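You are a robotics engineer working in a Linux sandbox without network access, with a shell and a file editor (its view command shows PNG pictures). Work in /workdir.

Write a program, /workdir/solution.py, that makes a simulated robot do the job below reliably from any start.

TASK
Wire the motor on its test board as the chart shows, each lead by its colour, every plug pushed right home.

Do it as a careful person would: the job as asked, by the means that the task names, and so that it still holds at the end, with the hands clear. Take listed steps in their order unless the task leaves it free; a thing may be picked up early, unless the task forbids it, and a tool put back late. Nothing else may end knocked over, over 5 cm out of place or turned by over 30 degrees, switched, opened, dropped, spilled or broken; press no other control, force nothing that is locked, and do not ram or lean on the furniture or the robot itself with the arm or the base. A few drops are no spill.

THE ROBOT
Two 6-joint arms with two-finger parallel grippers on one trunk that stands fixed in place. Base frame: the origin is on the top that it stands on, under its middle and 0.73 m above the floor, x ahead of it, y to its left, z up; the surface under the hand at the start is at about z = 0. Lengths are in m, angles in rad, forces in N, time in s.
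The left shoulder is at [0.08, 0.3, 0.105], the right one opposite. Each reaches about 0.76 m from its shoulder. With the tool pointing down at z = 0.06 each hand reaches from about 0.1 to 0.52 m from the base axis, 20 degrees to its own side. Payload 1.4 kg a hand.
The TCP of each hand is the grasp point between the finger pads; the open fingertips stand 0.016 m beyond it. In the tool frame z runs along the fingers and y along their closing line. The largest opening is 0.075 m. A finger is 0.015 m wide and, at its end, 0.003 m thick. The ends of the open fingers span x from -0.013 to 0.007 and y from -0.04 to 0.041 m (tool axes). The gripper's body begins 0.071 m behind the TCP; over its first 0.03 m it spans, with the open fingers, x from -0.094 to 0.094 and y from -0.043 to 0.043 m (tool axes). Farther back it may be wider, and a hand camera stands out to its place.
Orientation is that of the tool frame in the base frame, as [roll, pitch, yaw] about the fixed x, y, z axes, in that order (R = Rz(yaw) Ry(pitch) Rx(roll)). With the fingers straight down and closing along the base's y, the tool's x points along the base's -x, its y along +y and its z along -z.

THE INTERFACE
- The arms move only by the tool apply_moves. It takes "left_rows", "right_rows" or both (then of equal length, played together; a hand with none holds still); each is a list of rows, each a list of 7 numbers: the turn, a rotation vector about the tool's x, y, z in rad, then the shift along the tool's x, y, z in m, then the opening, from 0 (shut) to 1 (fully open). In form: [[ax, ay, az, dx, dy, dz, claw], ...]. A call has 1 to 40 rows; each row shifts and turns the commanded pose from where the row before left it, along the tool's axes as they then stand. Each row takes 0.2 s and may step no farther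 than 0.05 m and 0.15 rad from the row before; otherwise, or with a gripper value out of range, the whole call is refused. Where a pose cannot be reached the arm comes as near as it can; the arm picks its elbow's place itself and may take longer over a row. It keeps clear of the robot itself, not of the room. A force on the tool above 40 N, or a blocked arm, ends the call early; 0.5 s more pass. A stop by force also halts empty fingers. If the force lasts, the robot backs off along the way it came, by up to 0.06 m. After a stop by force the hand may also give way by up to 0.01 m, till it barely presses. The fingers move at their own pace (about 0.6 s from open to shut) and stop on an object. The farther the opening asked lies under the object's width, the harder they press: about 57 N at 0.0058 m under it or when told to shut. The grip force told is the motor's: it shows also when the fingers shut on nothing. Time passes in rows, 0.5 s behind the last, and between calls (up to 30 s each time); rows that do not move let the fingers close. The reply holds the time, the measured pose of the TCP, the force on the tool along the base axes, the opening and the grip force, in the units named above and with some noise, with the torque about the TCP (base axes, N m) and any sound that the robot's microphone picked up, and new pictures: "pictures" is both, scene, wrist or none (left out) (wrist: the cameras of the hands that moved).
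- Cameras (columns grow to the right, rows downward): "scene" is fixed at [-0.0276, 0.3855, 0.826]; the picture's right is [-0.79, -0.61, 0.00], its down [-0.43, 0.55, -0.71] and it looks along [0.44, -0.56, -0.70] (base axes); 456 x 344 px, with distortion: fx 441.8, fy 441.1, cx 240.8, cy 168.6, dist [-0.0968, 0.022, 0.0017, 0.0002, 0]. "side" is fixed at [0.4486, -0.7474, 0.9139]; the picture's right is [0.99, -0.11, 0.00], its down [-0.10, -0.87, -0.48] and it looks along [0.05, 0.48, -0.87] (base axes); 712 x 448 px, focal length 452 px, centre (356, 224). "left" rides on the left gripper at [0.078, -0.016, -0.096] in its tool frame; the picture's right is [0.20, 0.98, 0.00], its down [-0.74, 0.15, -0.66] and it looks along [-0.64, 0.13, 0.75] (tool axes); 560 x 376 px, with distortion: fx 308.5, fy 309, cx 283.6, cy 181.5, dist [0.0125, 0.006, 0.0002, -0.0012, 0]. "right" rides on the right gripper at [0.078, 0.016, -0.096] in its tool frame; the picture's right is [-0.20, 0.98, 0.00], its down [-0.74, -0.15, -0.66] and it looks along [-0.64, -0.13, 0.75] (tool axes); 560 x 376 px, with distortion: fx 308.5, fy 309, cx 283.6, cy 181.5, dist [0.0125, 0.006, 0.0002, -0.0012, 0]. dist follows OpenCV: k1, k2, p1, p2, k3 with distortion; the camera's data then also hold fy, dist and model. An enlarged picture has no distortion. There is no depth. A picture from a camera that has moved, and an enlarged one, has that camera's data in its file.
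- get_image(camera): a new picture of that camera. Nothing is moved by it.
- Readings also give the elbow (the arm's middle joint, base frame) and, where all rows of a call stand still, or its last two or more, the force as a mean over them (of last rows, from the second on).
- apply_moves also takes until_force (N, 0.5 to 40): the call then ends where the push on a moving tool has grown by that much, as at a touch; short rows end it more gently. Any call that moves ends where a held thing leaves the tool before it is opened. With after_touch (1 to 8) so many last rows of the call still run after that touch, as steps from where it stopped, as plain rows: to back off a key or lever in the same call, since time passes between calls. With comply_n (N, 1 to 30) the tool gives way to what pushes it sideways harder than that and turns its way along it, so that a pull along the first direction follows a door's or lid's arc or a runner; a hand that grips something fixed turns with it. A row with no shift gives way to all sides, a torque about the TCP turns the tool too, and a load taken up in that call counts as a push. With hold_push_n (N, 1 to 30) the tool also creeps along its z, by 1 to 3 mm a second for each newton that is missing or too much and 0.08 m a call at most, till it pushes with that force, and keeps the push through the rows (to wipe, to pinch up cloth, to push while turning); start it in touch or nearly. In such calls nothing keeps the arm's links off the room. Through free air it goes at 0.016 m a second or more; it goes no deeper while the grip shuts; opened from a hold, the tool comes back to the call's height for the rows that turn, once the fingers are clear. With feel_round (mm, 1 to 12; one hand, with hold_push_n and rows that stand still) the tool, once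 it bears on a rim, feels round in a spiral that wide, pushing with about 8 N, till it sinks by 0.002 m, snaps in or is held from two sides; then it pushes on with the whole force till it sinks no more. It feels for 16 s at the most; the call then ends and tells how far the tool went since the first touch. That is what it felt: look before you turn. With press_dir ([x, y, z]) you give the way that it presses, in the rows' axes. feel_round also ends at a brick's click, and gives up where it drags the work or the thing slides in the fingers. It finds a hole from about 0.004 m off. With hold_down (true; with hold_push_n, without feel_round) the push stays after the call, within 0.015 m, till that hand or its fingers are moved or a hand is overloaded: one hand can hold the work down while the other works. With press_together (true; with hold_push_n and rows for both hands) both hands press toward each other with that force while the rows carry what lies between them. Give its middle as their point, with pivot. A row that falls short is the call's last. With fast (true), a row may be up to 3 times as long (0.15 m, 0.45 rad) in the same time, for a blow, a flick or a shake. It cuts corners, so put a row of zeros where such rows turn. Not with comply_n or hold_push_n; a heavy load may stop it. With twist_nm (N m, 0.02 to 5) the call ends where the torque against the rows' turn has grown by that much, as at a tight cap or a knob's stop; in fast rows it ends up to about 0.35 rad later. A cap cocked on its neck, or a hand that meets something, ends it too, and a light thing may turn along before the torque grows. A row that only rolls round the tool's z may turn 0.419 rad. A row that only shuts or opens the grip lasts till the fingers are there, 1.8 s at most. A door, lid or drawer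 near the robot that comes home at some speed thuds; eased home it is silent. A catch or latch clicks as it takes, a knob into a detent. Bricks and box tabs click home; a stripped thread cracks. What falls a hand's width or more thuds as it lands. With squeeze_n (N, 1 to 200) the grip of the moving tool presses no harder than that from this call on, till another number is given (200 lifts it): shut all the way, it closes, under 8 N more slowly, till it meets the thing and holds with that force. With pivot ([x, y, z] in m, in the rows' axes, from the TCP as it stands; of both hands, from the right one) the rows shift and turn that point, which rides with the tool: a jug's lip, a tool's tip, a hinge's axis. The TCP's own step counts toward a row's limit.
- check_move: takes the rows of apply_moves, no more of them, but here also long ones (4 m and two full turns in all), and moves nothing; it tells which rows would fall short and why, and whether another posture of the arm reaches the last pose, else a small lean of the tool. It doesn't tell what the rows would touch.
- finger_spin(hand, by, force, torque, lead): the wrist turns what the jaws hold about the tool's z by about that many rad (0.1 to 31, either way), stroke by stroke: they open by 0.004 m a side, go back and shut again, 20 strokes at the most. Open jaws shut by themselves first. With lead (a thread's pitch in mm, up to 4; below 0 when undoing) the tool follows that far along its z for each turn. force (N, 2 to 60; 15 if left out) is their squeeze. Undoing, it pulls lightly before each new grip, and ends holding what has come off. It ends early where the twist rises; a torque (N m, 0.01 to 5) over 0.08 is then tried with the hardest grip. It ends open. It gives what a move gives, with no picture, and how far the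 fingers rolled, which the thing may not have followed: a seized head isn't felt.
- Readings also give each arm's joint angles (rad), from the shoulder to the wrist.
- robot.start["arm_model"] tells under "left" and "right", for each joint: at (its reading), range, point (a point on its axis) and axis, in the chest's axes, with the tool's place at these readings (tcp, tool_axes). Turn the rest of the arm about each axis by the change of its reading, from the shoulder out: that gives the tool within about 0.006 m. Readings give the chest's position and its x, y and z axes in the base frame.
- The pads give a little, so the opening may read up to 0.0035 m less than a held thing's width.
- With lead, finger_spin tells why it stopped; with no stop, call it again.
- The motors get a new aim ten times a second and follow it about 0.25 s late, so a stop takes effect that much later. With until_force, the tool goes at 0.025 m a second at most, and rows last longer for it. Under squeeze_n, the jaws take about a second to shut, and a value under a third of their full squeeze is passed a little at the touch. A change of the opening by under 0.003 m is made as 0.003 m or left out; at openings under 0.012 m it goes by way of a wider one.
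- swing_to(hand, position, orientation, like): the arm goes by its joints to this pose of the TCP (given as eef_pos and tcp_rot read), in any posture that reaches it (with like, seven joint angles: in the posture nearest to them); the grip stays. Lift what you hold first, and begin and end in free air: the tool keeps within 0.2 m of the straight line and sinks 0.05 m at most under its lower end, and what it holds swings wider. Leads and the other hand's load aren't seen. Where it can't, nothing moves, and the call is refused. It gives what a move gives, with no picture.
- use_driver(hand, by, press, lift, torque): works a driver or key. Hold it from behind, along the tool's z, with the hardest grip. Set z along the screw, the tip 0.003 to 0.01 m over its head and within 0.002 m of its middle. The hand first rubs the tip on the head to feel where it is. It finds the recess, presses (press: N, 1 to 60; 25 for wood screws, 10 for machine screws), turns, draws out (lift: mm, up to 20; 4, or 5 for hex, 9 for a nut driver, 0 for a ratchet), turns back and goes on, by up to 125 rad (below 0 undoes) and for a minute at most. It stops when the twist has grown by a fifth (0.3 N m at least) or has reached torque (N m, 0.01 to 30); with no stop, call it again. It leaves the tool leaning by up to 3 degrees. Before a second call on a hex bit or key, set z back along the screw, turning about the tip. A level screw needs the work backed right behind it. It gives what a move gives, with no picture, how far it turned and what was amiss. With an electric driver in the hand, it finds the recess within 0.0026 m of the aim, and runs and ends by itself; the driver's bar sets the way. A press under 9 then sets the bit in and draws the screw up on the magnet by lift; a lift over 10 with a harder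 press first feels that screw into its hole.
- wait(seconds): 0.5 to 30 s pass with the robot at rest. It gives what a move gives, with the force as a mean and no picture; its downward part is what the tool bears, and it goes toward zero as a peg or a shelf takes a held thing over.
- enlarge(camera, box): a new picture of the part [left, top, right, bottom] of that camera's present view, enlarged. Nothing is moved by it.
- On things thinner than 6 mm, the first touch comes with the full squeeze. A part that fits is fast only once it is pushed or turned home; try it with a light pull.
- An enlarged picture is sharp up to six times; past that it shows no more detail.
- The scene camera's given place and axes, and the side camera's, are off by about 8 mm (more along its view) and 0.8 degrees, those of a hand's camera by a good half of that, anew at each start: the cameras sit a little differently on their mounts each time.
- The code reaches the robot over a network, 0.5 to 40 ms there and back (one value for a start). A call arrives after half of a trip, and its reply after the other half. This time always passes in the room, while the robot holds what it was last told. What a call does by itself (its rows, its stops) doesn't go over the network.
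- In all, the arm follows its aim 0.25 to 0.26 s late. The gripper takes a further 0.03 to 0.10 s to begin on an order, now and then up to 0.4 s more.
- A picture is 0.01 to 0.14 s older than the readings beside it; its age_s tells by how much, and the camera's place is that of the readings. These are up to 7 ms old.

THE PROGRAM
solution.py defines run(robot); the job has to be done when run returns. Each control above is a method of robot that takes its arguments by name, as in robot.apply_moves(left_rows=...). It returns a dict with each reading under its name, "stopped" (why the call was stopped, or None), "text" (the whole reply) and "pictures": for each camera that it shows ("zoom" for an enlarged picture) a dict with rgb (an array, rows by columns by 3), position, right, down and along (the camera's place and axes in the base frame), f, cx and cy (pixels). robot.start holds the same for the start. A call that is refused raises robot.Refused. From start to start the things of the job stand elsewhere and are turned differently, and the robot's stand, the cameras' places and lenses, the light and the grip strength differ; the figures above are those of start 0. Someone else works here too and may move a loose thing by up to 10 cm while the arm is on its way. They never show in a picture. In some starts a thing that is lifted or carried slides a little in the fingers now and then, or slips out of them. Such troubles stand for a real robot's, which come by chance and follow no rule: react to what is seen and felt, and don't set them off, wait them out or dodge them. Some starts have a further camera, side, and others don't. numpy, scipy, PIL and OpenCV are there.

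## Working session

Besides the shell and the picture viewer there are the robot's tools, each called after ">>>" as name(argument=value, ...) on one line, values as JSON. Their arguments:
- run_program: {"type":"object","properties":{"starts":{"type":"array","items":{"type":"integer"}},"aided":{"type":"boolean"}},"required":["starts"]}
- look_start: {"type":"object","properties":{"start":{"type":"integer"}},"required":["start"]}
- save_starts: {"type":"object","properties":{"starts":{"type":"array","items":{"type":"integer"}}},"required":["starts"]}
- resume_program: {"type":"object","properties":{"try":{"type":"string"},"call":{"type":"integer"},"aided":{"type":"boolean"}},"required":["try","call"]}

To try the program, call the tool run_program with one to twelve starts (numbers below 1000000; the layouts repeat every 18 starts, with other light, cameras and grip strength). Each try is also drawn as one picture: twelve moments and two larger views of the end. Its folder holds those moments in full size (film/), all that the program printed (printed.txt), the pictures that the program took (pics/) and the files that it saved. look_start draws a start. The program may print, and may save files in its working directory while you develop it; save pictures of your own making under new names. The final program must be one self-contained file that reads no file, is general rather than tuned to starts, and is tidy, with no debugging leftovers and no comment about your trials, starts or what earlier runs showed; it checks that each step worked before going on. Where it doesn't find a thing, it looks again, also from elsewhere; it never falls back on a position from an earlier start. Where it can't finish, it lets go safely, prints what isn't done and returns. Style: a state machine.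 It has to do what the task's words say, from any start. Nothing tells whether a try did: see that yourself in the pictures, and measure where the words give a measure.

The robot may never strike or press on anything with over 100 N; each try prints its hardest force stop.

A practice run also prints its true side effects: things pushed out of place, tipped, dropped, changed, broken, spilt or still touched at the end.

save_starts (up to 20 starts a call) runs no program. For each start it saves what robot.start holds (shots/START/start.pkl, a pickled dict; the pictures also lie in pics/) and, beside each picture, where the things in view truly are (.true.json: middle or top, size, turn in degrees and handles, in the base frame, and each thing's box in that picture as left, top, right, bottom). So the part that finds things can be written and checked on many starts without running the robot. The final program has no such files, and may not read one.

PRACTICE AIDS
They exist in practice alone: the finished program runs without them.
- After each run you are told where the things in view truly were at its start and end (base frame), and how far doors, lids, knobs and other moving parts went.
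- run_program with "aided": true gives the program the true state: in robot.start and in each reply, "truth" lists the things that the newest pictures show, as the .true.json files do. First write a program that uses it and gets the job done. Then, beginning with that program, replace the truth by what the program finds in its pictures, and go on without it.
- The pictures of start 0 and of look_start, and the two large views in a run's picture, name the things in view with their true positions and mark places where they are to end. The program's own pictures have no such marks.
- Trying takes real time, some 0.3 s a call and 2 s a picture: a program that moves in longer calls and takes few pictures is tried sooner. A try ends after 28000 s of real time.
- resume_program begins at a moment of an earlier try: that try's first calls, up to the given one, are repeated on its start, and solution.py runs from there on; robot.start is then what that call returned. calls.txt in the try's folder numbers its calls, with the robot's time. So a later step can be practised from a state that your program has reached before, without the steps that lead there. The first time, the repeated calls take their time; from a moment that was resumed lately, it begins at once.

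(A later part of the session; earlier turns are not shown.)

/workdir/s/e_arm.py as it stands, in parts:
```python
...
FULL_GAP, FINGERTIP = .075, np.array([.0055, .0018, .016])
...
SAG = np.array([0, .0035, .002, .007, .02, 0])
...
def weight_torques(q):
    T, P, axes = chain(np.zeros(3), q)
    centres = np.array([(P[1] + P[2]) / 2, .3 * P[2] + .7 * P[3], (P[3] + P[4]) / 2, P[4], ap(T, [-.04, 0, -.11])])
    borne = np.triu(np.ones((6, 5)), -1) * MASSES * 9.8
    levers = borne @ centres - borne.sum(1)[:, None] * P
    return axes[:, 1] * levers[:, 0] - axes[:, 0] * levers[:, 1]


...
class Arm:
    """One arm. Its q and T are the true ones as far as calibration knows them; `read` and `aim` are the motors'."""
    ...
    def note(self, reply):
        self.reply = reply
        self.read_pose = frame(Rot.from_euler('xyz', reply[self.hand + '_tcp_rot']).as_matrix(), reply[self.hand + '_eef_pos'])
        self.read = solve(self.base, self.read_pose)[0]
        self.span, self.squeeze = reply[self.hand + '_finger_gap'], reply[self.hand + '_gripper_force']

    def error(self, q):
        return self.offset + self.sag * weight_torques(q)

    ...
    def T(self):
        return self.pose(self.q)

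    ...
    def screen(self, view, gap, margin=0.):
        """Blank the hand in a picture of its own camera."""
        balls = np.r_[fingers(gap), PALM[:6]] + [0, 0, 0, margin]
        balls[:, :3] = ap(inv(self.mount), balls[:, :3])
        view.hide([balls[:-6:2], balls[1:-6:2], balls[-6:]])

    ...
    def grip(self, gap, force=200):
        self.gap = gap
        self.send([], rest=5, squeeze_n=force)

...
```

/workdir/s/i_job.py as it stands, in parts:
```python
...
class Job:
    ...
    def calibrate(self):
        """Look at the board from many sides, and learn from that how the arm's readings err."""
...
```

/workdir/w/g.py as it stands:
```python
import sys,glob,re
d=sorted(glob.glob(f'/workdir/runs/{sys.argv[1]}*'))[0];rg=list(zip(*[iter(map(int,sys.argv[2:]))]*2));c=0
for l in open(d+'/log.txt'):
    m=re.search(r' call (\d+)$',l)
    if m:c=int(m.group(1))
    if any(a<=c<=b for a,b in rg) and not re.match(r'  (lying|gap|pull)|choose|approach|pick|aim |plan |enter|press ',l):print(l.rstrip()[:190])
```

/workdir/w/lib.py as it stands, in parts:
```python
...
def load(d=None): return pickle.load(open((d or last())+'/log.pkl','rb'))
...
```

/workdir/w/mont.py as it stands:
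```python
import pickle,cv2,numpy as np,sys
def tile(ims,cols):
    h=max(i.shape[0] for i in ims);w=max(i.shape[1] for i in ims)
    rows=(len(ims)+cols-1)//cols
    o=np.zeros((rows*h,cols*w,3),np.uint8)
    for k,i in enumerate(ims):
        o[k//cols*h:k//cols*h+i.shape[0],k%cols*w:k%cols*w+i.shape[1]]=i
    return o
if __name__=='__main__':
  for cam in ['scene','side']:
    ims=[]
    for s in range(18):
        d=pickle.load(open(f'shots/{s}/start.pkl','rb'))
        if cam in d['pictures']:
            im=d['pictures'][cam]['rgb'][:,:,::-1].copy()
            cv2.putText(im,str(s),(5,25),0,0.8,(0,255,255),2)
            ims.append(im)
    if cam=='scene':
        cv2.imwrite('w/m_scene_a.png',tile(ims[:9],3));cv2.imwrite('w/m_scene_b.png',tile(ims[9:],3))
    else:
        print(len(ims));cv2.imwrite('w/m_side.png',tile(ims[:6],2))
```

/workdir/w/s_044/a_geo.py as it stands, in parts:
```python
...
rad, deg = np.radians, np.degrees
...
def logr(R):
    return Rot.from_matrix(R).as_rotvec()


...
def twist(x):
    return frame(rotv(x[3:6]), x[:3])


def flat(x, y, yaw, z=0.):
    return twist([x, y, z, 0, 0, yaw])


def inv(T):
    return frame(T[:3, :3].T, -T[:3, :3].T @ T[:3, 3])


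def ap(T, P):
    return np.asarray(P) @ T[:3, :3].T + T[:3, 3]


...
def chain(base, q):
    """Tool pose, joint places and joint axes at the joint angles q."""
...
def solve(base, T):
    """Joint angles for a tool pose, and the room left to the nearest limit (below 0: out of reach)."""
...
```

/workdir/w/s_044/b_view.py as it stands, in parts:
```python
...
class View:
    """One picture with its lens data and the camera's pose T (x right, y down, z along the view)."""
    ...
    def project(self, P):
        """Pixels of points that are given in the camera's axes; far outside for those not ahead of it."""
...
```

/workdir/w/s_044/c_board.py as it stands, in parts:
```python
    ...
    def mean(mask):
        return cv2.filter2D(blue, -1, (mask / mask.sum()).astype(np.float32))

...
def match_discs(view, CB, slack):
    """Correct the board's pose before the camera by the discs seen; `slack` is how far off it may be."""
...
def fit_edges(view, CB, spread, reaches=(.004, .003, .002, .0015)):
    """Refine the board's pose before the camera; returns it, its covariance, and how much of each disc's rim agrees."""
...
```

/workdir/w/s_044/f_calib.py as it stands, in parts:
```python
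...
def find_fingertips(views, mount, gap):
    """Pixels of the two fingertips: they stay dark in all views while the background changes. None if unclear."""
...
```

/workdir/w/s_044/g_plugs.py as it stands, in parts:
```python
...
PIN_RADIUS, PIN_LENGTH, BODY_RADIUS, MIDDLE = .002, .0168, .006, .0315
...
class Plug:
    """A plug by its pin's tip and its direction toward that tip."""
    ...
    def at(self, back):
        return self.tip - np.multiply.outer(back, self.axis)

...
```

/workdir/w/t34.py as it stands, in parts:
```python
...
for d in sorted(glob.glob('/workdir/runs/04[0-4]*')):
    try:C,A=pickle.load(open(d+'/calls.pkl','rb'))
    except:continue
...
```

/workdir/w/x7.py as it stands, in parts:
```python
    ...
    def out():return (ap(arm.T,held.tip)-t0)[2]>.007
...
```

```bash
cd /workdir; python3 w/f.py 044_start16 near,lying,picked 6 0.52 0 18; cp w/a.png w/b.png; python3 w/g.py 044_start32 1150 1500 | head -50; python3 - <<'E'
exec(open('/workdir/w/lib.py').read())
R=[r for r in load('/workdir/runs/044_start32') if r['tag'] in('near','lying','picked')]
print([(i,r['socket']) for i,r in enumerate(R) if r['tag']=='picked'])
E
```

```text
/workdir/runs/044_start16 87
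seek red C1 call 1152
  plan left [0.321 0.076 0.006] -163 1.39 1 [  0. -10.  15.] 52
  grip 0.0 [-5.904 -0.776 11.623] 108
TROUBLE the grip missed the plug
drop red C1 call 1217
seek red C1 call 1220
  plan left [0.331 0.073 0.006] -168 1.56 1 [ 0.  0. 35.] 73
TROUBLE the fingers do not get down to the plug
seek red C1 call 1252
  plan left [0.328 0.085 0.006] -159 1.49 1 [-12. -10.  15.] 77
  grip 0.0 [-3.778 -0.81   5.557] 110
TROUBLE the grip missed the plug
drop red C1 call 1279
seek red C1 call 1282
TROUBLE no clear way
seek red C1 call 1316
TROUBLE no loose red plug is seen
seek red C1 call 1356
TROUBLE no clear way
seek red C1 call 1388
TROUBLE no clear way
seek red C1 call 1426
  plan left [0.328 0.088 0.006] -173 1.5 1 [  0. -10.  15.] 62
TROUBLE the fingers do not get down to the plug
seek white C2 call 1456
  plan left [0.337 0.029 0.006] -178 1.58 1 [ 0.  0. 15.] 14
  grip 0.0106 [-6.722  4.053 10.83 ] 106
rear white C2 call 1481
  hold ('C2',) left 29 0.74
  site [ 0.156 -0.089  0.028] -154 [66.    40.431]
  wall [-2.5  2.5]
  arc 3.3:53+41/30 2.5:41+41/32 1.7:38+34/35 2.1:34+27/34 2.5:26+20/33 2.3:15+17/34
  held [13.952 -0.081 40.159] [38.161 -0.711] 0.95
[(4, 'U1'), (9, 'L'), (14, 'U2'), (19, 'N'), (34, 'E'), (39, 'E'), (44, 'PE'), (49, 'PE'), (54, 'C1'), (65, 'C1'), (74, 'C2'), (79, 'Z2'), (84, 'Z2'), (89, 'C1'), (94, 'C1'), (99, 'Z1')]
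```

View /workdir/w/b.png

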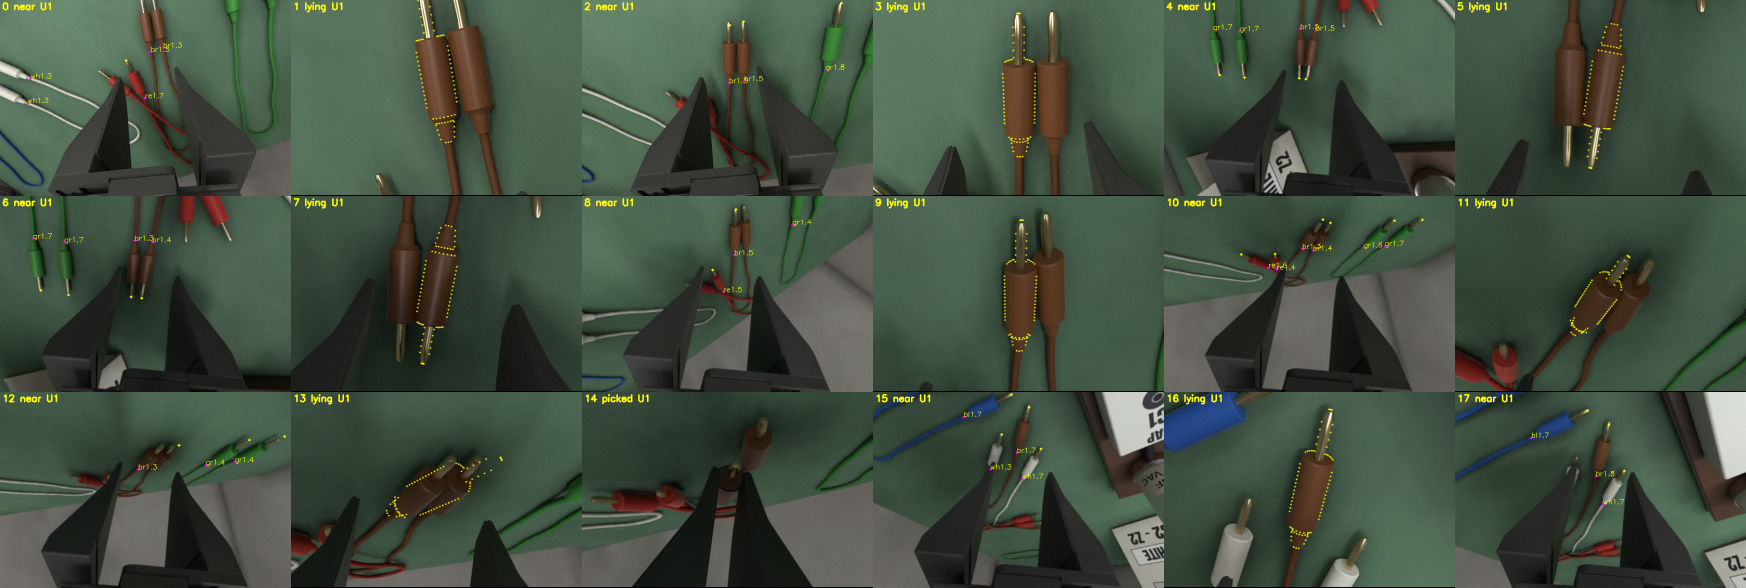

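```bash
cd /workdir; python3 w/f.py 044_start32 near,lying,picked 6 0.52 50,51,52,53,54,57,58,61,62,63,64,65,66,67,68,69,20,21,22,23,24,25,28,29; sed -n '/seek green E/,/rear green E/p' runs/044_start32/log.txt | head -30 | cut -c1-170
```

```text
/workdir/runs/044_start32 100
seek green E call 715
plan green E call 739
  plan left [0.243 0.235 0.006] 169 1.53 1 [ 12. -15.  20.] 69
approach green E call 739
  lying True [10.346  6.218  0.   ] 2 1.63 fit [  8.104 -12.738 -16.429] [0.806 0.344] 0.69
TROUBLE the plug is not where it was
choose green E call 744
seek green E call 744
plan green E call 750
  plan left [0.246 0.237 0.006] 170 1.57 1 [ 12. -15.  20.] 69
approach green E call 750
  lying True [ 6.296  8.161 -0.   ] 1 1.62 fit [  8.139 -14.424 -16.977] [ 0.369 -0.122] 0.67
TROUBLE the plug is not where it was
choose green E call 755
seek green E call 755
plan green E call 758
  plan left [0.254 0.232 0.006] 168 1.46 1 [ 12. -15.  20.] 77
approach green E call 758
  lying True [13.078 17.075  0.   ] 2 1.64 fit [ 2.743 -1.854 -4.517] [0.271 0.144] 0.47
  lying True [-1.81   4.252  4.517] 0 1.46 fit [  6.495 -11.954 -13.025] [2.985 2.077] 0.61
  lying True [14.912 14.096 13.025] -6 1.45 fit [  7.98  -10.663  -6.495] [-4.014 -2.299] 0.34
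TROUBLE the plug is not where it was
choose green E call 771
seek green E call 771
plan green E call 777
  plan left [0.24  0.242 0.006] 170 1.63 1 [ 12. -15.  20.] 69
approach green E call 777
  lying True [3.938 6.833 0.   ] 1 1.59 fit [  8.877 -15.935 -17.308] [ 0.536 -0.342] 0.62
pick green E call 781
  lying True [-0.717  2.847  0.   ] -1 1.45 fit [  7.399 -14.354 -13.846] [3.685 2.294] 0.63
```

View /workdir/w/a.png

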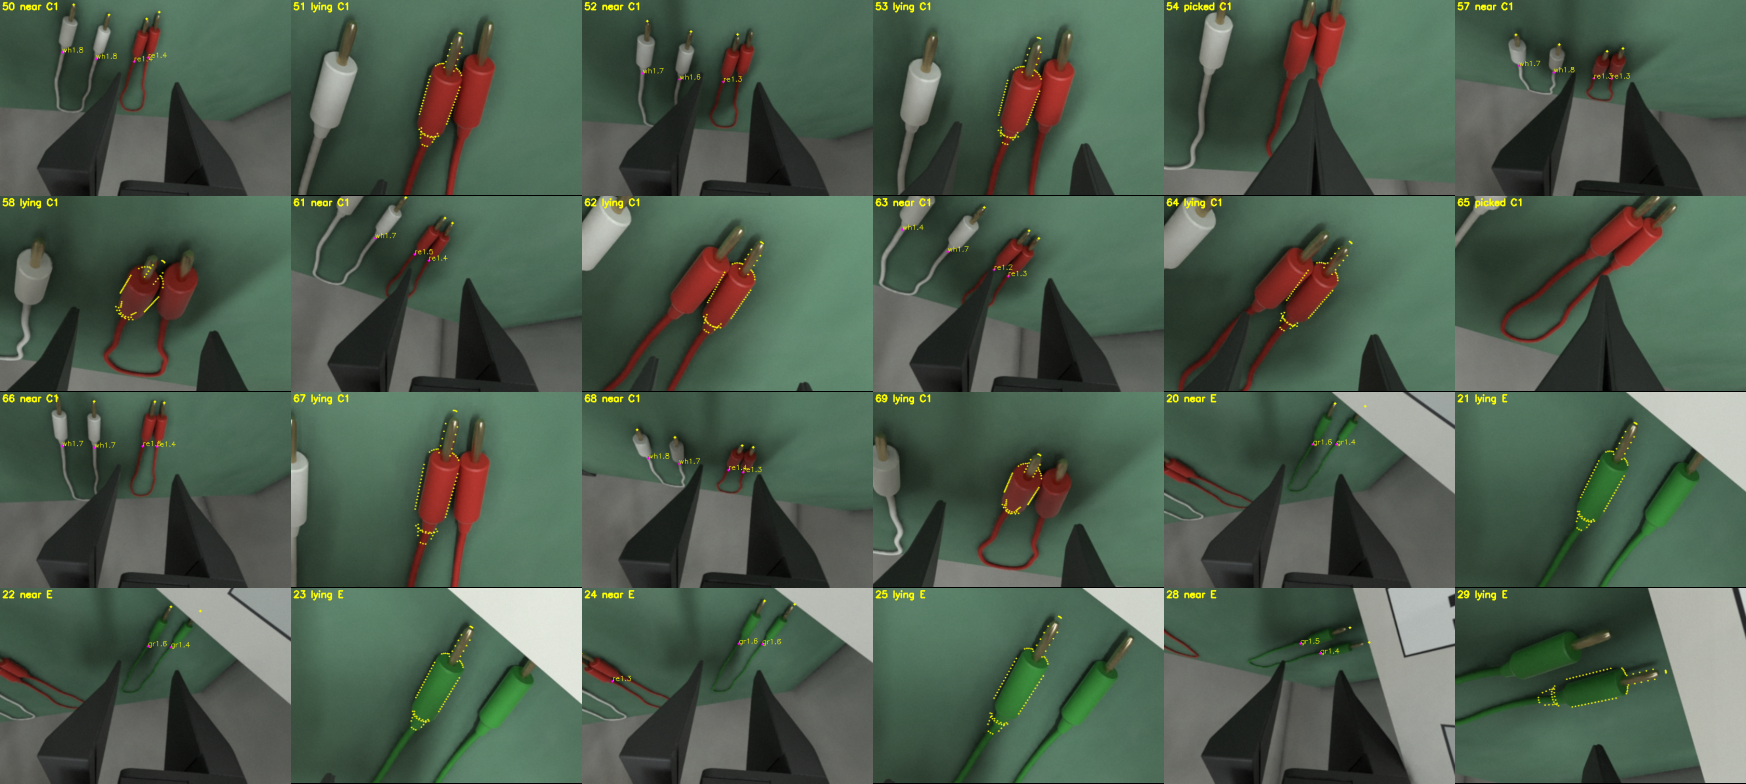

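```bash
cd /workdir/w; cat ../s/f_calib.py; cat > t36.py <<'E'
exec(open('lib.py').read())
for d in sorted(glob.glob('/workdir/runs/04[034]*')):
    try:R=[r for r in load(d) if r['tag']=='lying']
    except:continue
    rows=[]
    for r in R:
        p=Plug(*r['fit']);base=np.array([.06,.3 if r['hand']=='left' else -.3,0]);ro=Plug(*r['rough'])
        if ro.at(MIDDLE)[2]<.01:rows.append((np.linalg.norm((p.at(MIDDLE)-base)[:2]),p.at(MIDDLE)[2]*1000-6,r['hand']=='left'))
    rows=np.array(rows)
    print(d[14:],*[f"{'RL'[h]}{a:.2f}:{np.median(x):+.1f}({len(x)})" for h in (1,0) for a,b in((0,.3),(.3,.4),(.4,.5),(.5,.56),(.56,.7)) for x in [rows[(rows[:,0]>a)&(rows[:,0]<=b)&(rows[:,2]==h),1]] if len(x)])
E
python3 t36.py; grep -h "^cal " ../runs/044*/log.txt | cut -c1-150
```

```text
# ------------------------------------------------------------- calibration
def find_fingertips(views, mount, gap):
    """Pixels of the two fingertips: they stay dark in all views while the background changes. None if unclear."""
    bright = cv2.GaussianBlur(np.percentile([view.whole.max(-1) for view in views], 85, axis=0), (0, 0), .7)
    tips = []
    for side in (-1, 1):
        ends = (FINGERTIP + [(0, gap / 2, 0), (-.005, gap / 2 + .004, -.03)]) * [1, side, 1]
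        (u, v), (_, low) = views[0].project(ap(inv(mount), ends)).astype(int)
        corner = np.maximum([u - 35, v - 28], 0)
        patch = bright[corner[1]:low + 6, corner[0]:u + 35]
        dark, light = np.percentile(patch[-12:], 15), np.median(patch[:6])
        labels = ndi.label(patch < min((dark + light) / 2, 1.5 * dark + 15))[0]
        if light < 1.5 * dark or not labels[-1].any():
            return None
        rows, columns = np.nonzero(labels == np.bincount(labels[-1][labels[-1] > 0]).argmax())
        if rows.min() < 2:
            return None
        tips.append(corner + [columns[rows <= rows.min() + 2].mean(), rows.min() - .5])
    return np.array(tips)


def calibrate(arm, sights, B, firmness):
    """Fit the joints' offsets, the links' sag, the camera's seat and the board's pose to the sights of the board."""
    views = [view for _, view, _, _ in sights]
    tips = find_fingertips(views, arm.given_mount, FULL_GAP) if len(sights) > 4 else None
    spread = np.r_[[.05] * 6, .0003, .003, .003, .006, .015, .01, [.004] * 3, [.009] * 3, firmness, firmness, 3 * firmness]
    jitter = np.diag(np.array([.0006] * 3 + [.002] * 3) ** 2)
    whiten = [np.linalg.inv(np.linalg.cholesky(4 * covariance + jitter)) for _, _, _, covariance in sights]

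    def misses(x):
        arm.offset, arm.sag, arm.mount = x[:6], SAG + x[6:12], arm.given_mount @ twist(x[12:18])
        out = []
        for (read, _, CB, _), W in zip(sights, whiten):
            D = inv(arm.pose(read + arm.error(read + arm.offset)) @ arm.mount) @ B @ flat(*x[18:]) @ inv(CB)
            out.append(W @ np.r_[D[:3, 3], logr(D[:3, :3])])
        if tips is not None:
            ends = (FINGERTIP + [0, FULL_GAP / 2, 0]) * [(1, -1, 1), (1, 1, 1)]
            out.append((views[0].project(ap(inv(arm.mount), ends)) - tips).ravel() / .8)
        out = np.concatenate(out)
        return np.r_[out / (1 + (out / 4) ** 2) ** .25, x / spread]

    x = least_squares(misses, np.zeros(21), x_scale=spread, ftol=1e-4).x
    return B @ flat(*x[18:]), np.sqrt(np.mean(misses(x)[:6 * len(sights)] ** 2)), tips is not None


# --------------------------------------------------------------- the chart
COLOURS = ('brown', 'blue', 'green', 'red', 'white')
DOTS = np.c_[1.231 * HOLES[:, 0], .207 + 1.05 * HOLES[:, 1], np.zeros(len(HOLES))]


def chart_marks():
    """Points of the chart's face by what is printed there: dots, the legend's patches and bare paper."""
    ring = np.array([heading(a) for a in rad([-135, -45])])
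    patches = [(u + du, .055, 0) for u in (-.16, -.08, 0, .08) for du in (-.033, .033)]
    paper = [(u, v, 0) for u in (-.203, .206) for v in (.02, .09, .15, .22)] + [(u, .077, 0) for u in np.arange(-.18, .19, .06)]
    return DOTS, np.array(patches), np.r_[paper, (DOTS[:, None] + .016 * ring).reshape(-1, 3)]


def search_chart(views, B):
    """The pose of the chart, which stands behind the board, and how well it matches."""
    maps = []
    for view in views:
        rgb = cv2.GaussianBlur(view.rgb, (0, 0), .8)
        level = np.nanpercentile(rgb.min(-1), 95)
        vivid = np.ptp(np.log(rgb + 8), axis=-1)
        paper = ramp(rgb.min(-1) / level, .45, .7) * ramp(vivid, .35, .2)
        near_paper = cv2.blur(np.nan_to_num(paper), (25, 25)) > .25
        maps.append([ramp(rgb.max(-1) / level, .6, .35) * near_paper, ramp(vivid, .35, .6) * near_paper, paper])
    best = np.array([0, .17, 0])
    for steps, counts in (((.008, .008, .04), (16, 10, 8)), ((.002, .002, .008), (5, 5, 5))):
        guesses = best + (np.indices(2 * np.array(counts) + 1).reshape(3, -1).T - counts) * steps
        cos, sin = np.cos(guesses[:, 2:]), np.sin(guesses[:, 2:])
        score = 0
        for k, marks in enumerate(chart_marks()):
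            x, y, z = ap(CHART_FACE, marks).T
            P = ap(B, np.stack([guesses[:, :1] + cos * x - sin * y, guesses[:, 1:2] + sin * x + cos * y, 0 * cos + z], -1))
            values = np.array([view.sample(view.pixels(P), m[k].astype(np.float32)) for view, m in zip(views, maps)])
            score = score + (np.nansum(values, 0) / (np.isfinite(values).sum(0) + .1)).mean(1) / 3
        best = guesses[score.argmax()]
    return score.max(), B @ flat(*best)


def read_chart(views, C):
    """For each colour the two sockets that its line joins on the chart; None if that is not plain to see."""
    around = np.array([(r * heading(a) + s * heading(a + np.pi / 2)) for a in np.arange(4) * np.pi / 2
                       for s in np.linspace(-.005, .005, 9) for r in (.012, .015, .018)])
    P = ap(C @ CHART_FACE, DOTS[:, None] + around)
    evidence = np.zeros((len(DOTS), 4))
    for view in views:
        rgb = view.sample(view.pixels(P))
        lines = [likeness(rgb, colour).reshape(len(DOTS), -1, 3).mean(2).max(1) for colour in COLOURS[:4]]
        evidence = np.maximum(evidence, np.transpose(lines))
    wiring, left = {}, list(SOCKETS)
    for k, colour in enumerate(COLOURS[:4]):
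        order = np.argsort(-evidence[:, k])
        wiring[colour] = [list(SOCKETS)[i] for i in order[:2]]
        if evidence[order[1], k] < evidence[order[2], k] + .25 or not set(wiring[colour]) <= set(left):
            return None
        left = [name for name in left if name not in wiring[colour]]
    return {**wiring, 'white': left}
040_start1 L0.00:-1.6(44) L0.30:-3.3(8) L0.40:-4.3(12) L0.50:-8.4(6) L0.56:-13.3(4)
040_start11 L0.00:+1.0(33) L0.30:-0.3(20) L0.40:-3.6(8) L0.50:-5.3(8) L0.56:-8.1(4)
040_start12 L0.00:-0.9(14) L0.30:+0.2(14) L0.40:+1.9(30) L0.50:-0.6(2) L0.56:-2.1(2) R0.50:-6.1(3)
040_start13 L0.00:-0.5(18) L0.30:+0.5(23) L0.40:-1.1(19) L0.50:-6.6(2) L0.56:-8.0(8)
040_start14 L0.00:-1.4(27) L0.30:-3.5(12) L0.40:-5.3(6) L0.50:-10.1(8) L0.56:-2.4(2) R0.40:-3.4(3)
040_start2 L0.00:-0.5(22) L0.30:-1.2(12) L0.40:-4.6(10) L0.50:-7.1(6) L0.56:-11.3(22)
040_start3 R0.30:+1.7(8) R0.40:+0.7(8) R0.50:-1.6(2) R0.56:-0.2(2)
040_start5 R0.30:+2.0(7) R0.40:+5.5(2) R0.50:-2.8(2) R0.56:-5.9(2)
040_start7 R0.30:+3.3(22) R0.40:+5.0(6) R0.50:+4.7(5) R0.56:+3.4(2)
043_start1 L0.00:+3.6(13) L0.30:+1.7(7) L0.40:-3.4(9) L0.50:-9.8(4) L0.56:-11.7(2)
043_start10 L0.00:+4.1(6) L0.30:+1.0(4) L0.40:-2.6(8) L0.56:-6.2(4)
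043_start11 L0.00:+3.2(9) L0.30:-3.0(4) L0.40:-3.2(6) L0.50:-5.9(2) L0.56:-8.2(4)
043_start17 L0.00:+5.3(10) L0.30:+0.9(4) L0.40:-2.3(8) L0.50:-6.0(1) L0.56:-9.6(4) R0.00:+12.2(2)
044_start15 L0.00:+6.8(6) L0.30:+3.1(2) L0.40:+0.3(10) L0.50:+0.1(6) L0.56:-3.9(2) R0.50:-3.6(2)
044_start16 L0.00:+2.5(6) L0.30:+4.2(2) L0.40:+0.4(14) L0.50:-0.2(2) L0.56:-3.2(7) R0.40:-2.4(2) R0.50:-2.7(3)
044_start18 R0.00:+9.3(2) R0.30:+5.6(12) R0.40:+1.4(12) R0.56:+0.1(22)
044_start20 L0.00:+0.2(6) L0.30:+0.8(2) L0.40:-2.9(22) L0.56:-7.5(5)
044_start24 R0.00:-0.1(10) R0.30:-7.4(2) R0.40:-4.3(13)
044_start28 L0.00:+1.6(4) L0.30:+2.7(4) L0.40:+1.3(18) L0.56:-5.1(6)
044_start32 L0.00:-0.1(4) L0.30:-4.2(2) L0.40:-1.7(12) L0.50:-8.3(17) L0.56:-13.8(7)
044_start35 L0.00:+7.8(5) L0.30:+8.0(6) L0.40:+2.6(6) L0.56:+0.2(4)
cal left 8 0.79 True [-0.01  -0.107 -0.942 -0.162  2.245  2.801] [0.306 0.126] -87.95946809183091
cal right 8 0.6 True [ 0.137  0.417 -1.947  1.031 -0.542 -4.322] [0.301 0.121] -88.38794710680378
cal left 9 0.65 True [-0.012 -0.441  0.018  2.696  1.139  1.544] [0.288 0.123] -91.78302344852418
cal right 9 0.76 True [ 1.897 -1.094 -0.291 -2.954  0.517 -1.236] [0.296 0.124] -90.30949083054749
cal right 9 1.14 True [-1.595  0.237 -0.832  0.241  2.512  0.469] [ 0.357 -0.162] -48.09208364939581
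cal left 8 0.65 True [-1.82  -0.801 -0.841 -1.856  0.882 -1.24 ] [0.275 0.158] -83.55828681494658
cal right 8 0.91 True [ 1.385 -0.427 -1.511 -1.728 -0.219 -1.403] [ 0.29  -0.175] -90.30267943869413
cal left 8 0.88 True [-0.461 -0.38  -0.103  3.003 -0.038  0.768] [0.259 0.168] -83.5414394300586
cal right 9 0.74 True [ 0.289 -1.259  0.119  1.124  1.184 -0.26 ] [0.264 0.171] -82.725316724868
cal left 8 0.68 True [-0.104 -0.777 -0.207  1.042 -0.261 -1.682] [0.265 0.167] -95.23521867127654
cal left 9 0.93 True [ 0.358  0.279 -1.282 -3.138 -0.683 -0.057] [0.271 0.168] -83.53025615226578
cal right 8 1.21 True [-3.238  0.731 -0.716  4.724  0.312 -0.157] [0.261 0.165] -85.71247211895646
```

```bash
cd /workdir; ls runs/044_start32/pics | head -24; cat runs/044_start32/pics/$(ls runs/044_start32/pics | sed -n 9p) | head -c 900; echo; head -12 runs/044_start32/calls.txt | cut -c1-200; sed -n 1,48p s/b_view.py; grep -n "^def \|^class " s/c_board.py
```

```text
000_left.json
000_left.png
000_right.json
000_right.png
000_scene.json
000_scene.png
000_side.json
000_side.png
001_scene.json
001_scene.png
013_left.json
013_left.png
016_left.json
016_left.png
020_left.json
020_left.png
024_left.json
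024_left.png
027_left.json
027_left.png
031_left.json
031_left.png
035_left.json
035_left.png
{"position": [-0.0173, 0.0006, 0.992], "right": [-0.0161, -0.9999, 0.0], "down": [-0.9579, 0.0155, -0.2868], "along": [0.2868, -0.0046, -0.958], "f": 375.6, "cx": 240.8, "cy": 168.6, "fy": 375.0, "dist": [-0.0968, 0.022, 0.0017, 0.0002, 0], "model": "radial", "age_s": 0.071}
1 0.1 s get_image
2 3.7 s swing_to
3 3.7 s check_move
4 5.8 s apply_moves
5 6.6 s swing_to
6 6.6 s check_move
7 9.1 s apply_moves
8 10.2 s swing_to
9 10.2 s check_move
10 14.0 s apply_moves
11 14.0 s get_image
12 14.8 s check_move


# ---------------------------------------------------------------- pictures
class View:
    """One picture with its lens data and the camera's pose T (x right, y down, z along the view)."""

    def __init__(self, picture):
        self.rgb = self.whole = np.asarray(picture['rgb']).astype(np.float32)
        self.size = np.array(self.rgb.shape[1::-1])
        self.f = np.array([picture['f'], picture.get('fy', picture['f'])])
        self.centre = np.array([picture['cx'], picture['cy']])
        self.dist = np.array(picture.get('dist', np.zeros(5)), float)
        axes = np.c_[picture['right'], picture['down'], picture['along']]
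        self.T = frame(Rot.from_matrix(axes).as_matrix(), picture['position'])

    def project(self, P):
        """Pixels of points that are given in the camera's axes; far outside for those not ahead of it."""
        n = P[..., :2] / np.maximum(P[..., 2:], 1e-3)
        x, y = np.moveaxis(np.clip(n, -1.5, 1.5), -1, 0)
        r, (k1, k2, p1, p2, k3) = x * x + y * y, self.dist
        g = 1 + r * (k1 + r * (k2 + r * k3))
        bent = np.stack([x * g + 2 * p1 * x * y + p2 * (r + 2 * x * x), y * g + p1 * (r + 2 * y * y) + 2 * p2 * x * y], -1)
        return np.where(P[..., 2:] > .01, self.centre + self.f * bent, -1e3)

    def pixels(self, P):
        return self.project(ap(inv(self.T), P))

    def rays(self, uv):
        lens = np.array([[self.f[0], 0, self.centre[0]], [0, self.f[1], self.centre[1]], [0, 0, 1]])
        flat_points = cv2.undistortPoints(np.reshape(uv, (-1, 1, 2)).astype(float), lens, self.dist)[:, 0]
        return unit(np.c_[flat_points, np.ones(len(flat_points))]) @ self.T[:3, :3].T

    def hide(self, groups):
        """Blank what lies behind groups of balls (place in the camera's axes and radius)."""
        mask = np.zeros(self.rgb.shape[:2], np.uint8)
        for balls in groups:
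            rim = balls[:, None, :3] + balls[:, None, 3:] * np.array([heading(a) for a in np.arange(8) * np.pi / 4])
            cv2.fillConvexPoly(mask, cv2.convexHull(self.project(rim[rim[..., 2] > .01]).astype(np.int32)), 1)
        self.rgb = np.where(mask[..., None] > 0, np.float32(np.nan), self.whole)

    def holds(self, uv, margin=0):
        return ((uv >= margin) & (uv <= self.size - 1 - margin)).all(-1)

    def sample(self, uv, image=None):
        """Colours at a two-dimensional array of pixels; NaN outside the picture."""
        uv = uv.astype(np.float32)
        return cv2.remap(self.rgb if image is None else image, uv[..., 0], uv[..., 1], cv2.INTER_LINEAR,
                         borderMode=cv2.BORDER_CONSTANT, borderValue=(np.nan,) * 4)
13:def inside(P, box, margin=0.):
17:def search_board(view, step=.004):
38:def find_discs(view, CB, step=.0015):
58:def match_discs(view, CB, slack):
87:def board_edges():
103:def steepest(profiles, places, width):
114:def trace_edges(view, CB, reach):
127:def fit_edges(view, CB, spread, reaches=(.004, .003, .002, .0015)):
```

```bash
cd /workdir/w; cat > t37.py <<'E'
# dataset of calibration sights and table touches
exec(open('lib.py').read())
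import re
def pic(f):
    d=json.load(open(f[:-3]+'json'));d['rgb']=cv2.imread(f)[...,::-1];return d
class R: pass
def one(d):
    C,A=pickle.load(open(d+'/calls.pkl','rb'));REC=load(d);L=open(d+'/log.txt').read().split('\n')
    s=int(d.split('start')[1]);B=[r['B'] for r in REC if 'B' in r][0]
    hand='left' if [l for l in L if l.startswith('cal ')][0].split()[1]=='left' else 'right'
    states=[(l.split()[0],int(l.split()[-1])) for l in L if re.search(r' call \d+$',l)]
    end=[n for k,n in states if k=='read_chart'][0]
    r=R();p0=pic(f'{d}/pics/000_{hand}.png');r.start=dict(pickle.load(open(f'../shots/{s%18}/start.pkl','rb')));r.start['pictures']={hand:p0}
    arm=Arm(r,hand);sights=[]
    fs=[f for f in sorted(glob.glob(f'{d}/pics/*_{hand}.png'),key=lambda f:int(os.path.basename(f).split('_')[0])) if 0<int(os.path.basename(f).split('_')[0])<=end]
    # given mount from the first picture and the readings beside it
    n=int(os.path.basename(fs[0]).split('_')[0]);arm.note([c for c in C if c[0]<=n][-1][4]);arm.given_mount=arm.mount=inv(arm.read_pose)@View(pic(fs[0])).T
    for f in fs:
        n=int(os.path.basename(f).split('_')[0]);arm.note([c for c in C if c[0]<=n][-1][4]);v=View(pic(f));v.T=arm.T@arm.mount;arm.screen(v,arm.span)
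        CB=match_discs(v,inv(v.T)@B,.06 if len(sights)<3 else .025)
        if CB is not None:
            CB,cov,rims=fit_edges(v,CB,.01)
            if (rims>.6).sum()>=3:
                sights.append((arm.read,v,CB,cov));calibrate(arm,sights,B,.015)
    tips=find_fingertips([x[1] for x in sights],arm.given_mount,FULL_GAP)
    touches=[]
    for (k,a),(k2,b) in zip(states,states[1:]):
        if k=='pick' and k2=='rear':
            g=[c for c in C if a<c[0]<=b and 'squeeze_n' in c[2] and hand+'_rows' in c[2]]
            if g:arm.note(g[0][4]);touches.append((arm.read,arm.span))
    def rd(r):
        q=solve(arm.base,r['T'])[0];return q-arm.error(q)
    boards=[(rd(r),r['CB']) for r in REC if r['tag']=='board' and r['hand']==hand]
    lens=sights[0][1];lens.rgb=lens.whole=None
    return dict(name=d[14:],hand=hand,base=arm.base,given=arm.given_mount,B=B,sights=[(a,c,e) for a,b,c,e in sights],tips=tips,lens=dict(lens.__dict__),touches=touches,boards=boards,offset=arm.offset,sag=arm.sag)
ds=sorted(glob.glob('/workdir/runs/04[034]*'))[int(sys.argv[1])::2];out=[]
for d in ds:
    try:out.append(one(d));o=out[-1];print(o['name'],len(o['sights']),len(o['touches']),len(o['boards']),deg(o['offset']).round(1),o['sag'],flush=True)
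    except Exception as e:print(d,repr(e))
pickle.dump(out,open(f'cal{sys.argv[1]}.pkl','wb'))
E
(OMP_NUM_THREADS=1 python3 t37.py 0 > o1.txt & OMP_NUM_THREADS=1 python3 t37.py 1 > o2.txt; wait); cat o1.txt o2.txt
```

```text
040_start1 1 30 22 [-1.8 -0.8 -0.9  0.2  1.   2.3] [-0.      0.0035  0.0017  0.007   0.0201 -0.    ]
040_start11 1 28 20 [-0.1 -1.6 -1.2 -0.8  2.8  0.5] [ 0.      0.0032  0.0016  0.0069  0.0194 -0.    ]
040_start13 1 27 40 [ 0.1 -1.2 -0.7 -0.8 -0.3  0.1] [-0.      0.0035  0.0018  0.0068  0.02   -0.    ]
040_start2 1 21 20 [ 0.8 -1.2 -0.8 -1.6  0.3 -0.3] [-0.      0.0035  0.0017  0.0067  0.02    0.    ]
/workdir/runs/040_start4 FileNotFoundError(2, 'No such file or directory')
040_start7 1 12 27 [ 0.6 -0.2  0.1  2.5 -0.4  0. ] [ 0.      0.0035  0.002   0.0072  0.0201 -0.    ]
043_start1 1 17 26 [-1.8 -0.9 -0.8  0.2  1.   2.3] [-0.      0.0035  0.0017  0.007   0.0201 -0.    ]
043_start11 1 13 32 [-0.1 -1.5 -1.3 -0.9  2.8  0.4] [ 0.      0.0032  0.0016  0.0069  0.0195 -0.    ]
044_start15 1 13 24 [-0.2 -0.1  0.4 -0.5  3.5  0.6] [0.     0.0035 0.0021 0.007  0.019  0.    ]
044_start18 1 12 33 [-0.3 -0.8 -0.2  0.7  2.   0.2] [-0.      0.0034  0.0019  0.007   0.0191  0.    ]
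044_start24 1 12 38 [ 1.5 -0.9 -0.5 -2.3 -2.5 -1.7] [-0.      0.0035  0.0018  0.0066  0.0194 -0.    ]
044_start32 1 14 37 [ 0.4 -0.6  0.5 -0.9 -0.7 -1.2] [-0.      0.0034  0.0022  0.0069  0.0201 -0.    ]
/workdir/runs/040_start10 FileNotFoundError(2, 'No such file or directory')
040_start12 1 25 11 [ 1.7 -1.  -2.   0.3 -1.2 -1.4] [-0.      0.0033  0.0013  0.007   0.0203 -0.    ]
040_start14 1 19 22 [ 0.3 -0.4  0.   0.3  0.  -0.4] [0.     0.0035 0.002  0.0071 0.02   0.    ]
040_start3 1 5 24 [ 0.1 -0.5 -0.5 -0.4 -0.5 -0.3] [-0.      0.0035  0.0018  0.0069  0.02   -0.    ]
040_start5 1 3 14 [ 0.8 -0.3 -0.3  0.7  1.3 -0.1] [-0.      0.0035  0.0019  0.007   0.0194  0.    ]
/workdir/runs/040_start8 FileNotFoundError(2, 'No such file or directory')
/workdir/runs/043_start10 IndexError('index -1 is out of bounds for axis 0 with size 0')
/workdir/runs/043_start17 IndexError('index -1 is out of bounds for axis 0 with size 0')
044_start16 1 14 33 [-0.3 -0.3  1.1  0.6  0.3 -0.2] [-0.      0.0034  0.0024  0.007   0.0199 -0.    ]
044_start20 1 16 23 [-0.2 -0.9 -1.4 -0.8  1.8  0.3] [-0.      0.0033  0.0015  0.0069  0.0197 -0.    ]
044_start28 1 16 24 [-0.3 -0.1 -0.5  0.9 -1.9 -0.4] [-0.      0.0035  0.0018  0.0071  0.0208 -0.    ]
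/workdir/runs/044_start35 IndexError('index -1 is out of bounds for axis 0 with size 0')
```

```bash
cd /workdir; sed -n 9,45p runs/044_start32/calls.txt | tr '\n' ';'; ls runs/044_start32/pics | grep png | sort -n | head -30 | tr '\n' ' '; ls runs/044_start32/pics | wc -l; head -5 runs/044_start32/log.txt | cut -c1-100;  cat runs/044_start32/pics/013_left.json
```

```text
9 10.2 s check_move;10 14.0 s apply_moves;11 14.0 s get_image;12 14.8 s check_move;13 17.9 s apply_moves;14 17.9 s get_image;15 19.1 s check_move;16 22.4 s apply_moves;17 22.4 s get_image;18 23.3 s check_move;19 29.6 s apply_moves;20 29.6 s get_image;21 30.7 s check_move;22 34.4 s apply_moves;23 34.4 s get_image;24 36.0 s check_move;25 38.9 s apply_moves;26 38.9 s get_image;27 40.2 s check_move;28 42.6 s apply_moves;29 42.6 s get_image;30 44.0 s check_move;31 47.6 s apply_moves;32 47.6 s get_image;33 50.8 s check_move;34 54.0 s apply_moves;35 54.0 s get_image;36 57.7 s check_move;37 62.4 s apply_moves;38 62.4 s get_image;39 63.2 s check_move;40 65.8 s apply_moves;41 65.8 s get_image;42 66.3 s check_move;43 72.0 s apply_moves;44 72.1 s get_image;45 72.6 s enlarge;000_left.png 000_right.png 000_scene.png 000_side.png 001_scene.png 013_left.png 016_left.png 020_left.png 024_left.png 027_left.png 031_left.png 035_left.png 038_left.png 043_left.png 047_left.png 050_left.png 054_left.png 055_zoom.png 058_left.png 059_zoom.png 080_zoom.png 081_zoom.png 093_zoom.png 114_zoom.png 118_zoom.png 132_zoom.png 149_zoom.png 153_zoom.png 156_zoom.png 157_left.png 832
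find_board  None call 0
cal left 8 0.68 True [-0.104 -0.777 -0.207  1.042 -0.261 -1.682] [0.265 0.167] -95.23521867127654
read_chart  None call 32
chart 0.83 [0.545 0.189 0.   ] -90.65155631022996 {'brown': ['U1', 'L'], 'blue': ['N', 'U2'], 'green
choose  None call 35
{"position": [0.0877, 0.3173, 0.2178], "right": [0.7856, 0.6112, -0.0959], "down": [0.212, -0.1203, 0.9699], "along": [0.5812, -0.7823, -0.2241], "f": 308.5, "cx": 283.6, "cy": 181.5, "fy": 309.0, "dist": [0.0125, 0.006, 0.0002, -0.0012, 0], "model": "radial", "age_s": 0.09}
```

```bash
cd /workdir/w; python3 - <<'E'
s=open('t37.py').read()
a=s.index("    fs=[f for f");b=s.index("        CB=match_discs")
s=s[:a]+'''    ns=[int(l.split()[0]) for l in open(d+'/calls.txt') if 'get_image' in l];ns=[n for n in ns if 2<n<=end]
    fs=sorted(glob.glob(f'{d}/pics/*_{hand}.png'),key=lambda f:int(os.path.basename(f).split('_')[0]))[1:]
    arm.note([c for c in C if c[0]<=ns[0]][-1][4]);arm.given_mount=arm.mount=inv(arm.read_pose)@View(pic(fs[0])).T
    for n,f in zip(ns,fs):
        arm.note([c for c in C if c[0]<=n][-1][4]);v=View(pic(f));assert np.abs(v.T-arm.read_pose@arm.given_mount).max()<.003;v.T=arm.T@arm.mount;arm.screen(v,arm.span)
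'''+s[b:]
open('t37.py','w').write(s)
E
(OMP_NUM_THREADS=1 python3 t37.py 0 > o1.txt & OMP_NUM_THREADS=1 python3 t37.py 1 > o2.txt; wait); cat o1.txt o2.txt
```

```text
040_start1 8 30 22 [-0.2 -1.2 -0.1  0.9  0.1  5.2] [-0.      0.0038  0.0019  0.0094  0.0242  0.0001]
040_start11 8 28 20 [-0.3 -1.1 -1.  -2.2  0.9  0.7] [-0.      0.0026  0.0034 -0.0011  0.0227  0.0002]
040_start13 8 27 40 [-0.5 -0.2 -1.7 -1.  -0.   0.1] [0.     0.0024 0.0041 0.0071 0.0163 0.0001]
040_start2 8 21 20 [-0.4 -1.1 -1.2 -1.9  0.9 -1.5] [0.     0.0036 0.0038 0.0035 0.0223 0.0001]
/workdir/runs/040_start4 FileNotFoundError(2, 'No such file or directory')
040_start7 8 12 27 [-0.   0.4  0.8  4.6 -1.1 -1. ] [ 0.     -0.0008 -0.0003  0.0104  0.0157 -0.0001]
043_start1 8 17 26 [-0.2 -1.1 -0.1  0.9  0.1  5.2] [-0.      0.0036  0.0019  0.0094  0.0236  0.0001]
043_start11 8 13 32 [-0.3 -0.9 -0.7 -2.4  0.9  0.3] [-0.      0.0027  0.0021 -0.0002  0.0137  0.0001]
044_start15 8 13 24 [-0.  -0.1 -1.  -0.2  2.2  2.8] [ 0.      0.0015  0.0021  0.0054  0.0122 -0.0001]
/workdir/runs/044_start18 AssertionError()
044_start24 8 12 38 [ 0.9 -0.4 -1.5 -1.7 -0.2 -1.4] [-0.      0.0027  0.0038  0.0047  0.0104 -0.    ]
044_start32 8 14 37 [-0.1 -0.8 -0.2  1.  -0.3 -1.7] [0.     0.0036 0.0021 0.0061 0.0152 0.    ]
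/workdir/runs/040_start10 FileNotFoundError(2, 'No such file or directory')
040_start12 8 25 11 [ 1.9 -0.2 -1.6  0.7 -2.3 -1.7] [-0.      0.0016  0.0049  0.0124  0.0209  0.0001]
040_start14 8 19 22 [-0.3 -0.8 -0.2  0.9 -0.3 -1.7] [0.     0.0033 0.0026 0.0071 0.0174 0.    ]
040_start3 8 5 24 [-0.1 -0.5 -0.9  0.3 -0.4  0.2] [-0.      0.0008  0.0034  0.0058  0.0215  0.    ]
040_start5 8 3 14 [ 0.9 -0.5 -0.3 -0.4  1.8  0.7] [ 0.      0.0015  0.0014  0.0065  0.0145 -0.    ]
/workdir/runs/040_start8 FileNotFoundError(2, 'No such file or directory')
043_start10 8 11 47 [-0.2 -0.6 -0.1  3.1 -0.1  1. ] [ 0.      0.0019  0.0023  0.0125  0.0369 -0.0001]
043_start17 8 11 44 [-0.6 -0.4 -0.6 -3.2 -0.8  0.2] [ 0.      0.0028  0.0003  0.0076  0.0273 -0.    ]
044_start16 8 14 33 [-0.  -0.4  0.   2.7  1.1  1.5] [0.     0.0017 0.0009 0.01   0.0235 0.    ]
044_start20 8 16 23 [-1.2 -0.8 -0.8 -1.9  0.9 -1.2] [0.     0.0027 0.0021 0.0012 0.019  0.    ]
/workdir/runs/044_start28 AssertionError()
/workdir/runs/044_start35 AssertionError()
```

```bash
cd /workdir/w; cat > t38.py <<'E'
exec(open('lib.py').read())
D=pickle.load(open('cal0.pkl','rb'))+pickle.load(open('cal1.pkl','rb'))
jit=np.diag(np.array([.0006]*3+[.002]*3)**2)
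def prep(d):
    v=View.__new__(View);v.__dict__.update(d['lens']);d['v']=v
    d['W']=[np.linalg.inv(np.linalg.cholesky(4*c+jit)) for _,_,c in d['sights']]
for d in D:prep(d)
def err(x,q,S):return x[:6]+(S+x[6:12])*weight_torques(q)
def pose(d,x,read,S):return chain(d['base'],read+err(x,read+x[:6],S))[0]
def low(T,span):return ap(T,[(a,b*(span/2+.0015),.016) for a in(-.008,.004) for b in(-1,1)])[:,2].min()
def fit(d,S,sp,touch=0):
    spread=np.r_[sp,[.004]*3,[.009]*3,.015,.015,.045]
    def misses(x):
        m=d['given']@twist(x[12:18]);out=[]
        for (read,CB,_),W in zip(d['sights'],d['W']):
            E=inv(pose(d,x,read,S)@m)@d['B']@flat(*x[18:])@inv(CB);out.append(W@np.r_[E[:3,3],logr(E[:3,:3])])
        if d['tips'] is not None:
            out.append((d['v'].project(ap(inv(m),(FINGERTIP+[0,FULL_GAP/2,0])*[(1,-1,1),(1,1,1)]))-d['tips']).ravel()/.8)
        out=np.concatenate(out)
        if touch:out=np.r_[out,[low(pose(d,x,r,S),s)/touch for r,s in d['touches'][:14]]]
        return np.r_[out/(1+(out/4)**2)**.25,x/spread]
    f=least_squares(misses,np.zeros(21),x_scale=spread,ftol=1e-3);return f.x,f.cost
def table(S,sp,show=True):
    allr=[];xs=[];cost=0
    for d in D:
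        x,c=fit(d,S,sp);xs.append(x);cost+=c
        rows=np.array([(np.linalg.norm(T[:2,3]-d['base'][:2]),low(T,s)*1000) for r,s in d['touches'] for T in [pose(d,x,r,S)]]);allr.append(rows)
        if show:print(d['name'],*[f"{a:.2f}:{np.median(z):+.1f}({len(z)})" for a,b in((0,.3),(.3,.4),(.4,.5),(.5,.7)) for z in [rows[(rows[:,0]>a)&(rows[:,0]<=b),1]] if len(z)])
    rows=np.concatenate(allr);xs=np.array(xs)
    print('ALL',*[f"{a:.2f}:{np.median(z):+.1f}~{z.std():.1f}({len(z)})" for a,b in((0,.3),(.3,.4),(.4,.5),(.5,.7)) for z in [rows[(rows[:,0]>a)&(rows[:,0]<=b),1]] if len(z)],'cost',round(cost,1))
    print(' off',deg(xs[:,:6]).mean(0).round(2),deg(xs[:,:6]).std(0).round(2),'sag',(S+xs[:,6:12].mean(0)),xs[:,6:12].std(0))
SP=np.r_[[.05]*6,.0003,.003,.003,.006,.015,.01]
if __name__=='__main__':table(SAG,SP)
E
time OMP_NUM_THREADS=1 python3 t38.py
```

```text
040_start1 0.00:-1.7(21) 0.30:-4.1(4) 0.40:-7.5(5)
040_start11 0.00:-0.4(15) 0.30:-1.0(8) 0.40:-5.8(4) 0.50:-7.7(1)
040_start13 0.00:-0.8(7) 0.30:-0.9(14) 0.40:-2.0(4) 0.50:-7.3(2)
040_start2 0.00:-1.4(11) 0.30:-3.4(5) 0.40:-6.1(4) 0.50:-9.5(1)
040_start7 0.30:+0.9(9) 0.40:+4.5(2) 0.50:+5.8(1)
043_start1 0.00:-0.1(5) 0.30:-0.5(4) 0.40:-5.8(5) 0.50:-12.3(3)
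043_start11 0.00:+0.8(5) 0.30:-4.8(1) 0.40:-5.2(4) 0.50:-9.4(3)
044_start15 0.00:+2.1(3) 0.30:+1.5(1) 0.40:-0.6(7) 0.50:-2.3(2)
044_start24 0.00:-0.7(5) 0.30:-4.4(2) 0.40:-5.5(5)
044_start32 0.00:-2.3(2) 0.30:-6.4(1) 0.40:-5.5(6) 0.50:-12.8(5)
040_start12 0.00:-2.0(7) 0.30:-1.6(4) 0.40:+0.8(14)
040_start14 0.00:-3.6(13) 0.30:-5.7(3) 0.40:-5.6(2) 0.50:-11.3(1)
040_start3 0.30:+1.4(3) 0.40:-1.0(2)
040_start5 0.30:+0.6(3)
043_start10 0.00:+1.0(3) 0.30:-0.5(2) 0.40:-3.1(4) 0.50:-6.3(2)
043_start17 0.00:+2.2(3) 0.30:-1.3(2) 0.40:-4.0(4) 0.50:-9.5(2)
044_start16 0.00:-0.1(3) 0.30:+0.9(1) 0.40:-0.4(7) 0.50:-3.4(3)
044_start20 0.00:-0.8(3) 0.30:-0.8(1) 0.40:-4.1(10) 0.50:-8.8(2)
ALL 0.00:-0.9~2.2(106) 0.30:-0.8~2.5(68) 0.40:-3.4~3.4(89) 0.50:-8.9~4.5(28) cost 320.4
 off [-0.04 -0.6  -0.63  0.01  0.2   0.42] [0.65 0.4  0.64 2.02 1.05 2.1 ] sag [-0.      0.0023  0.0024  0.0065  0.0198  0.    ] [0.     0.0011 0.0013 0.0038 0.0062 0.0001]
real	0m6.120s
user	0m6.023s
sys	0m0.053s
```

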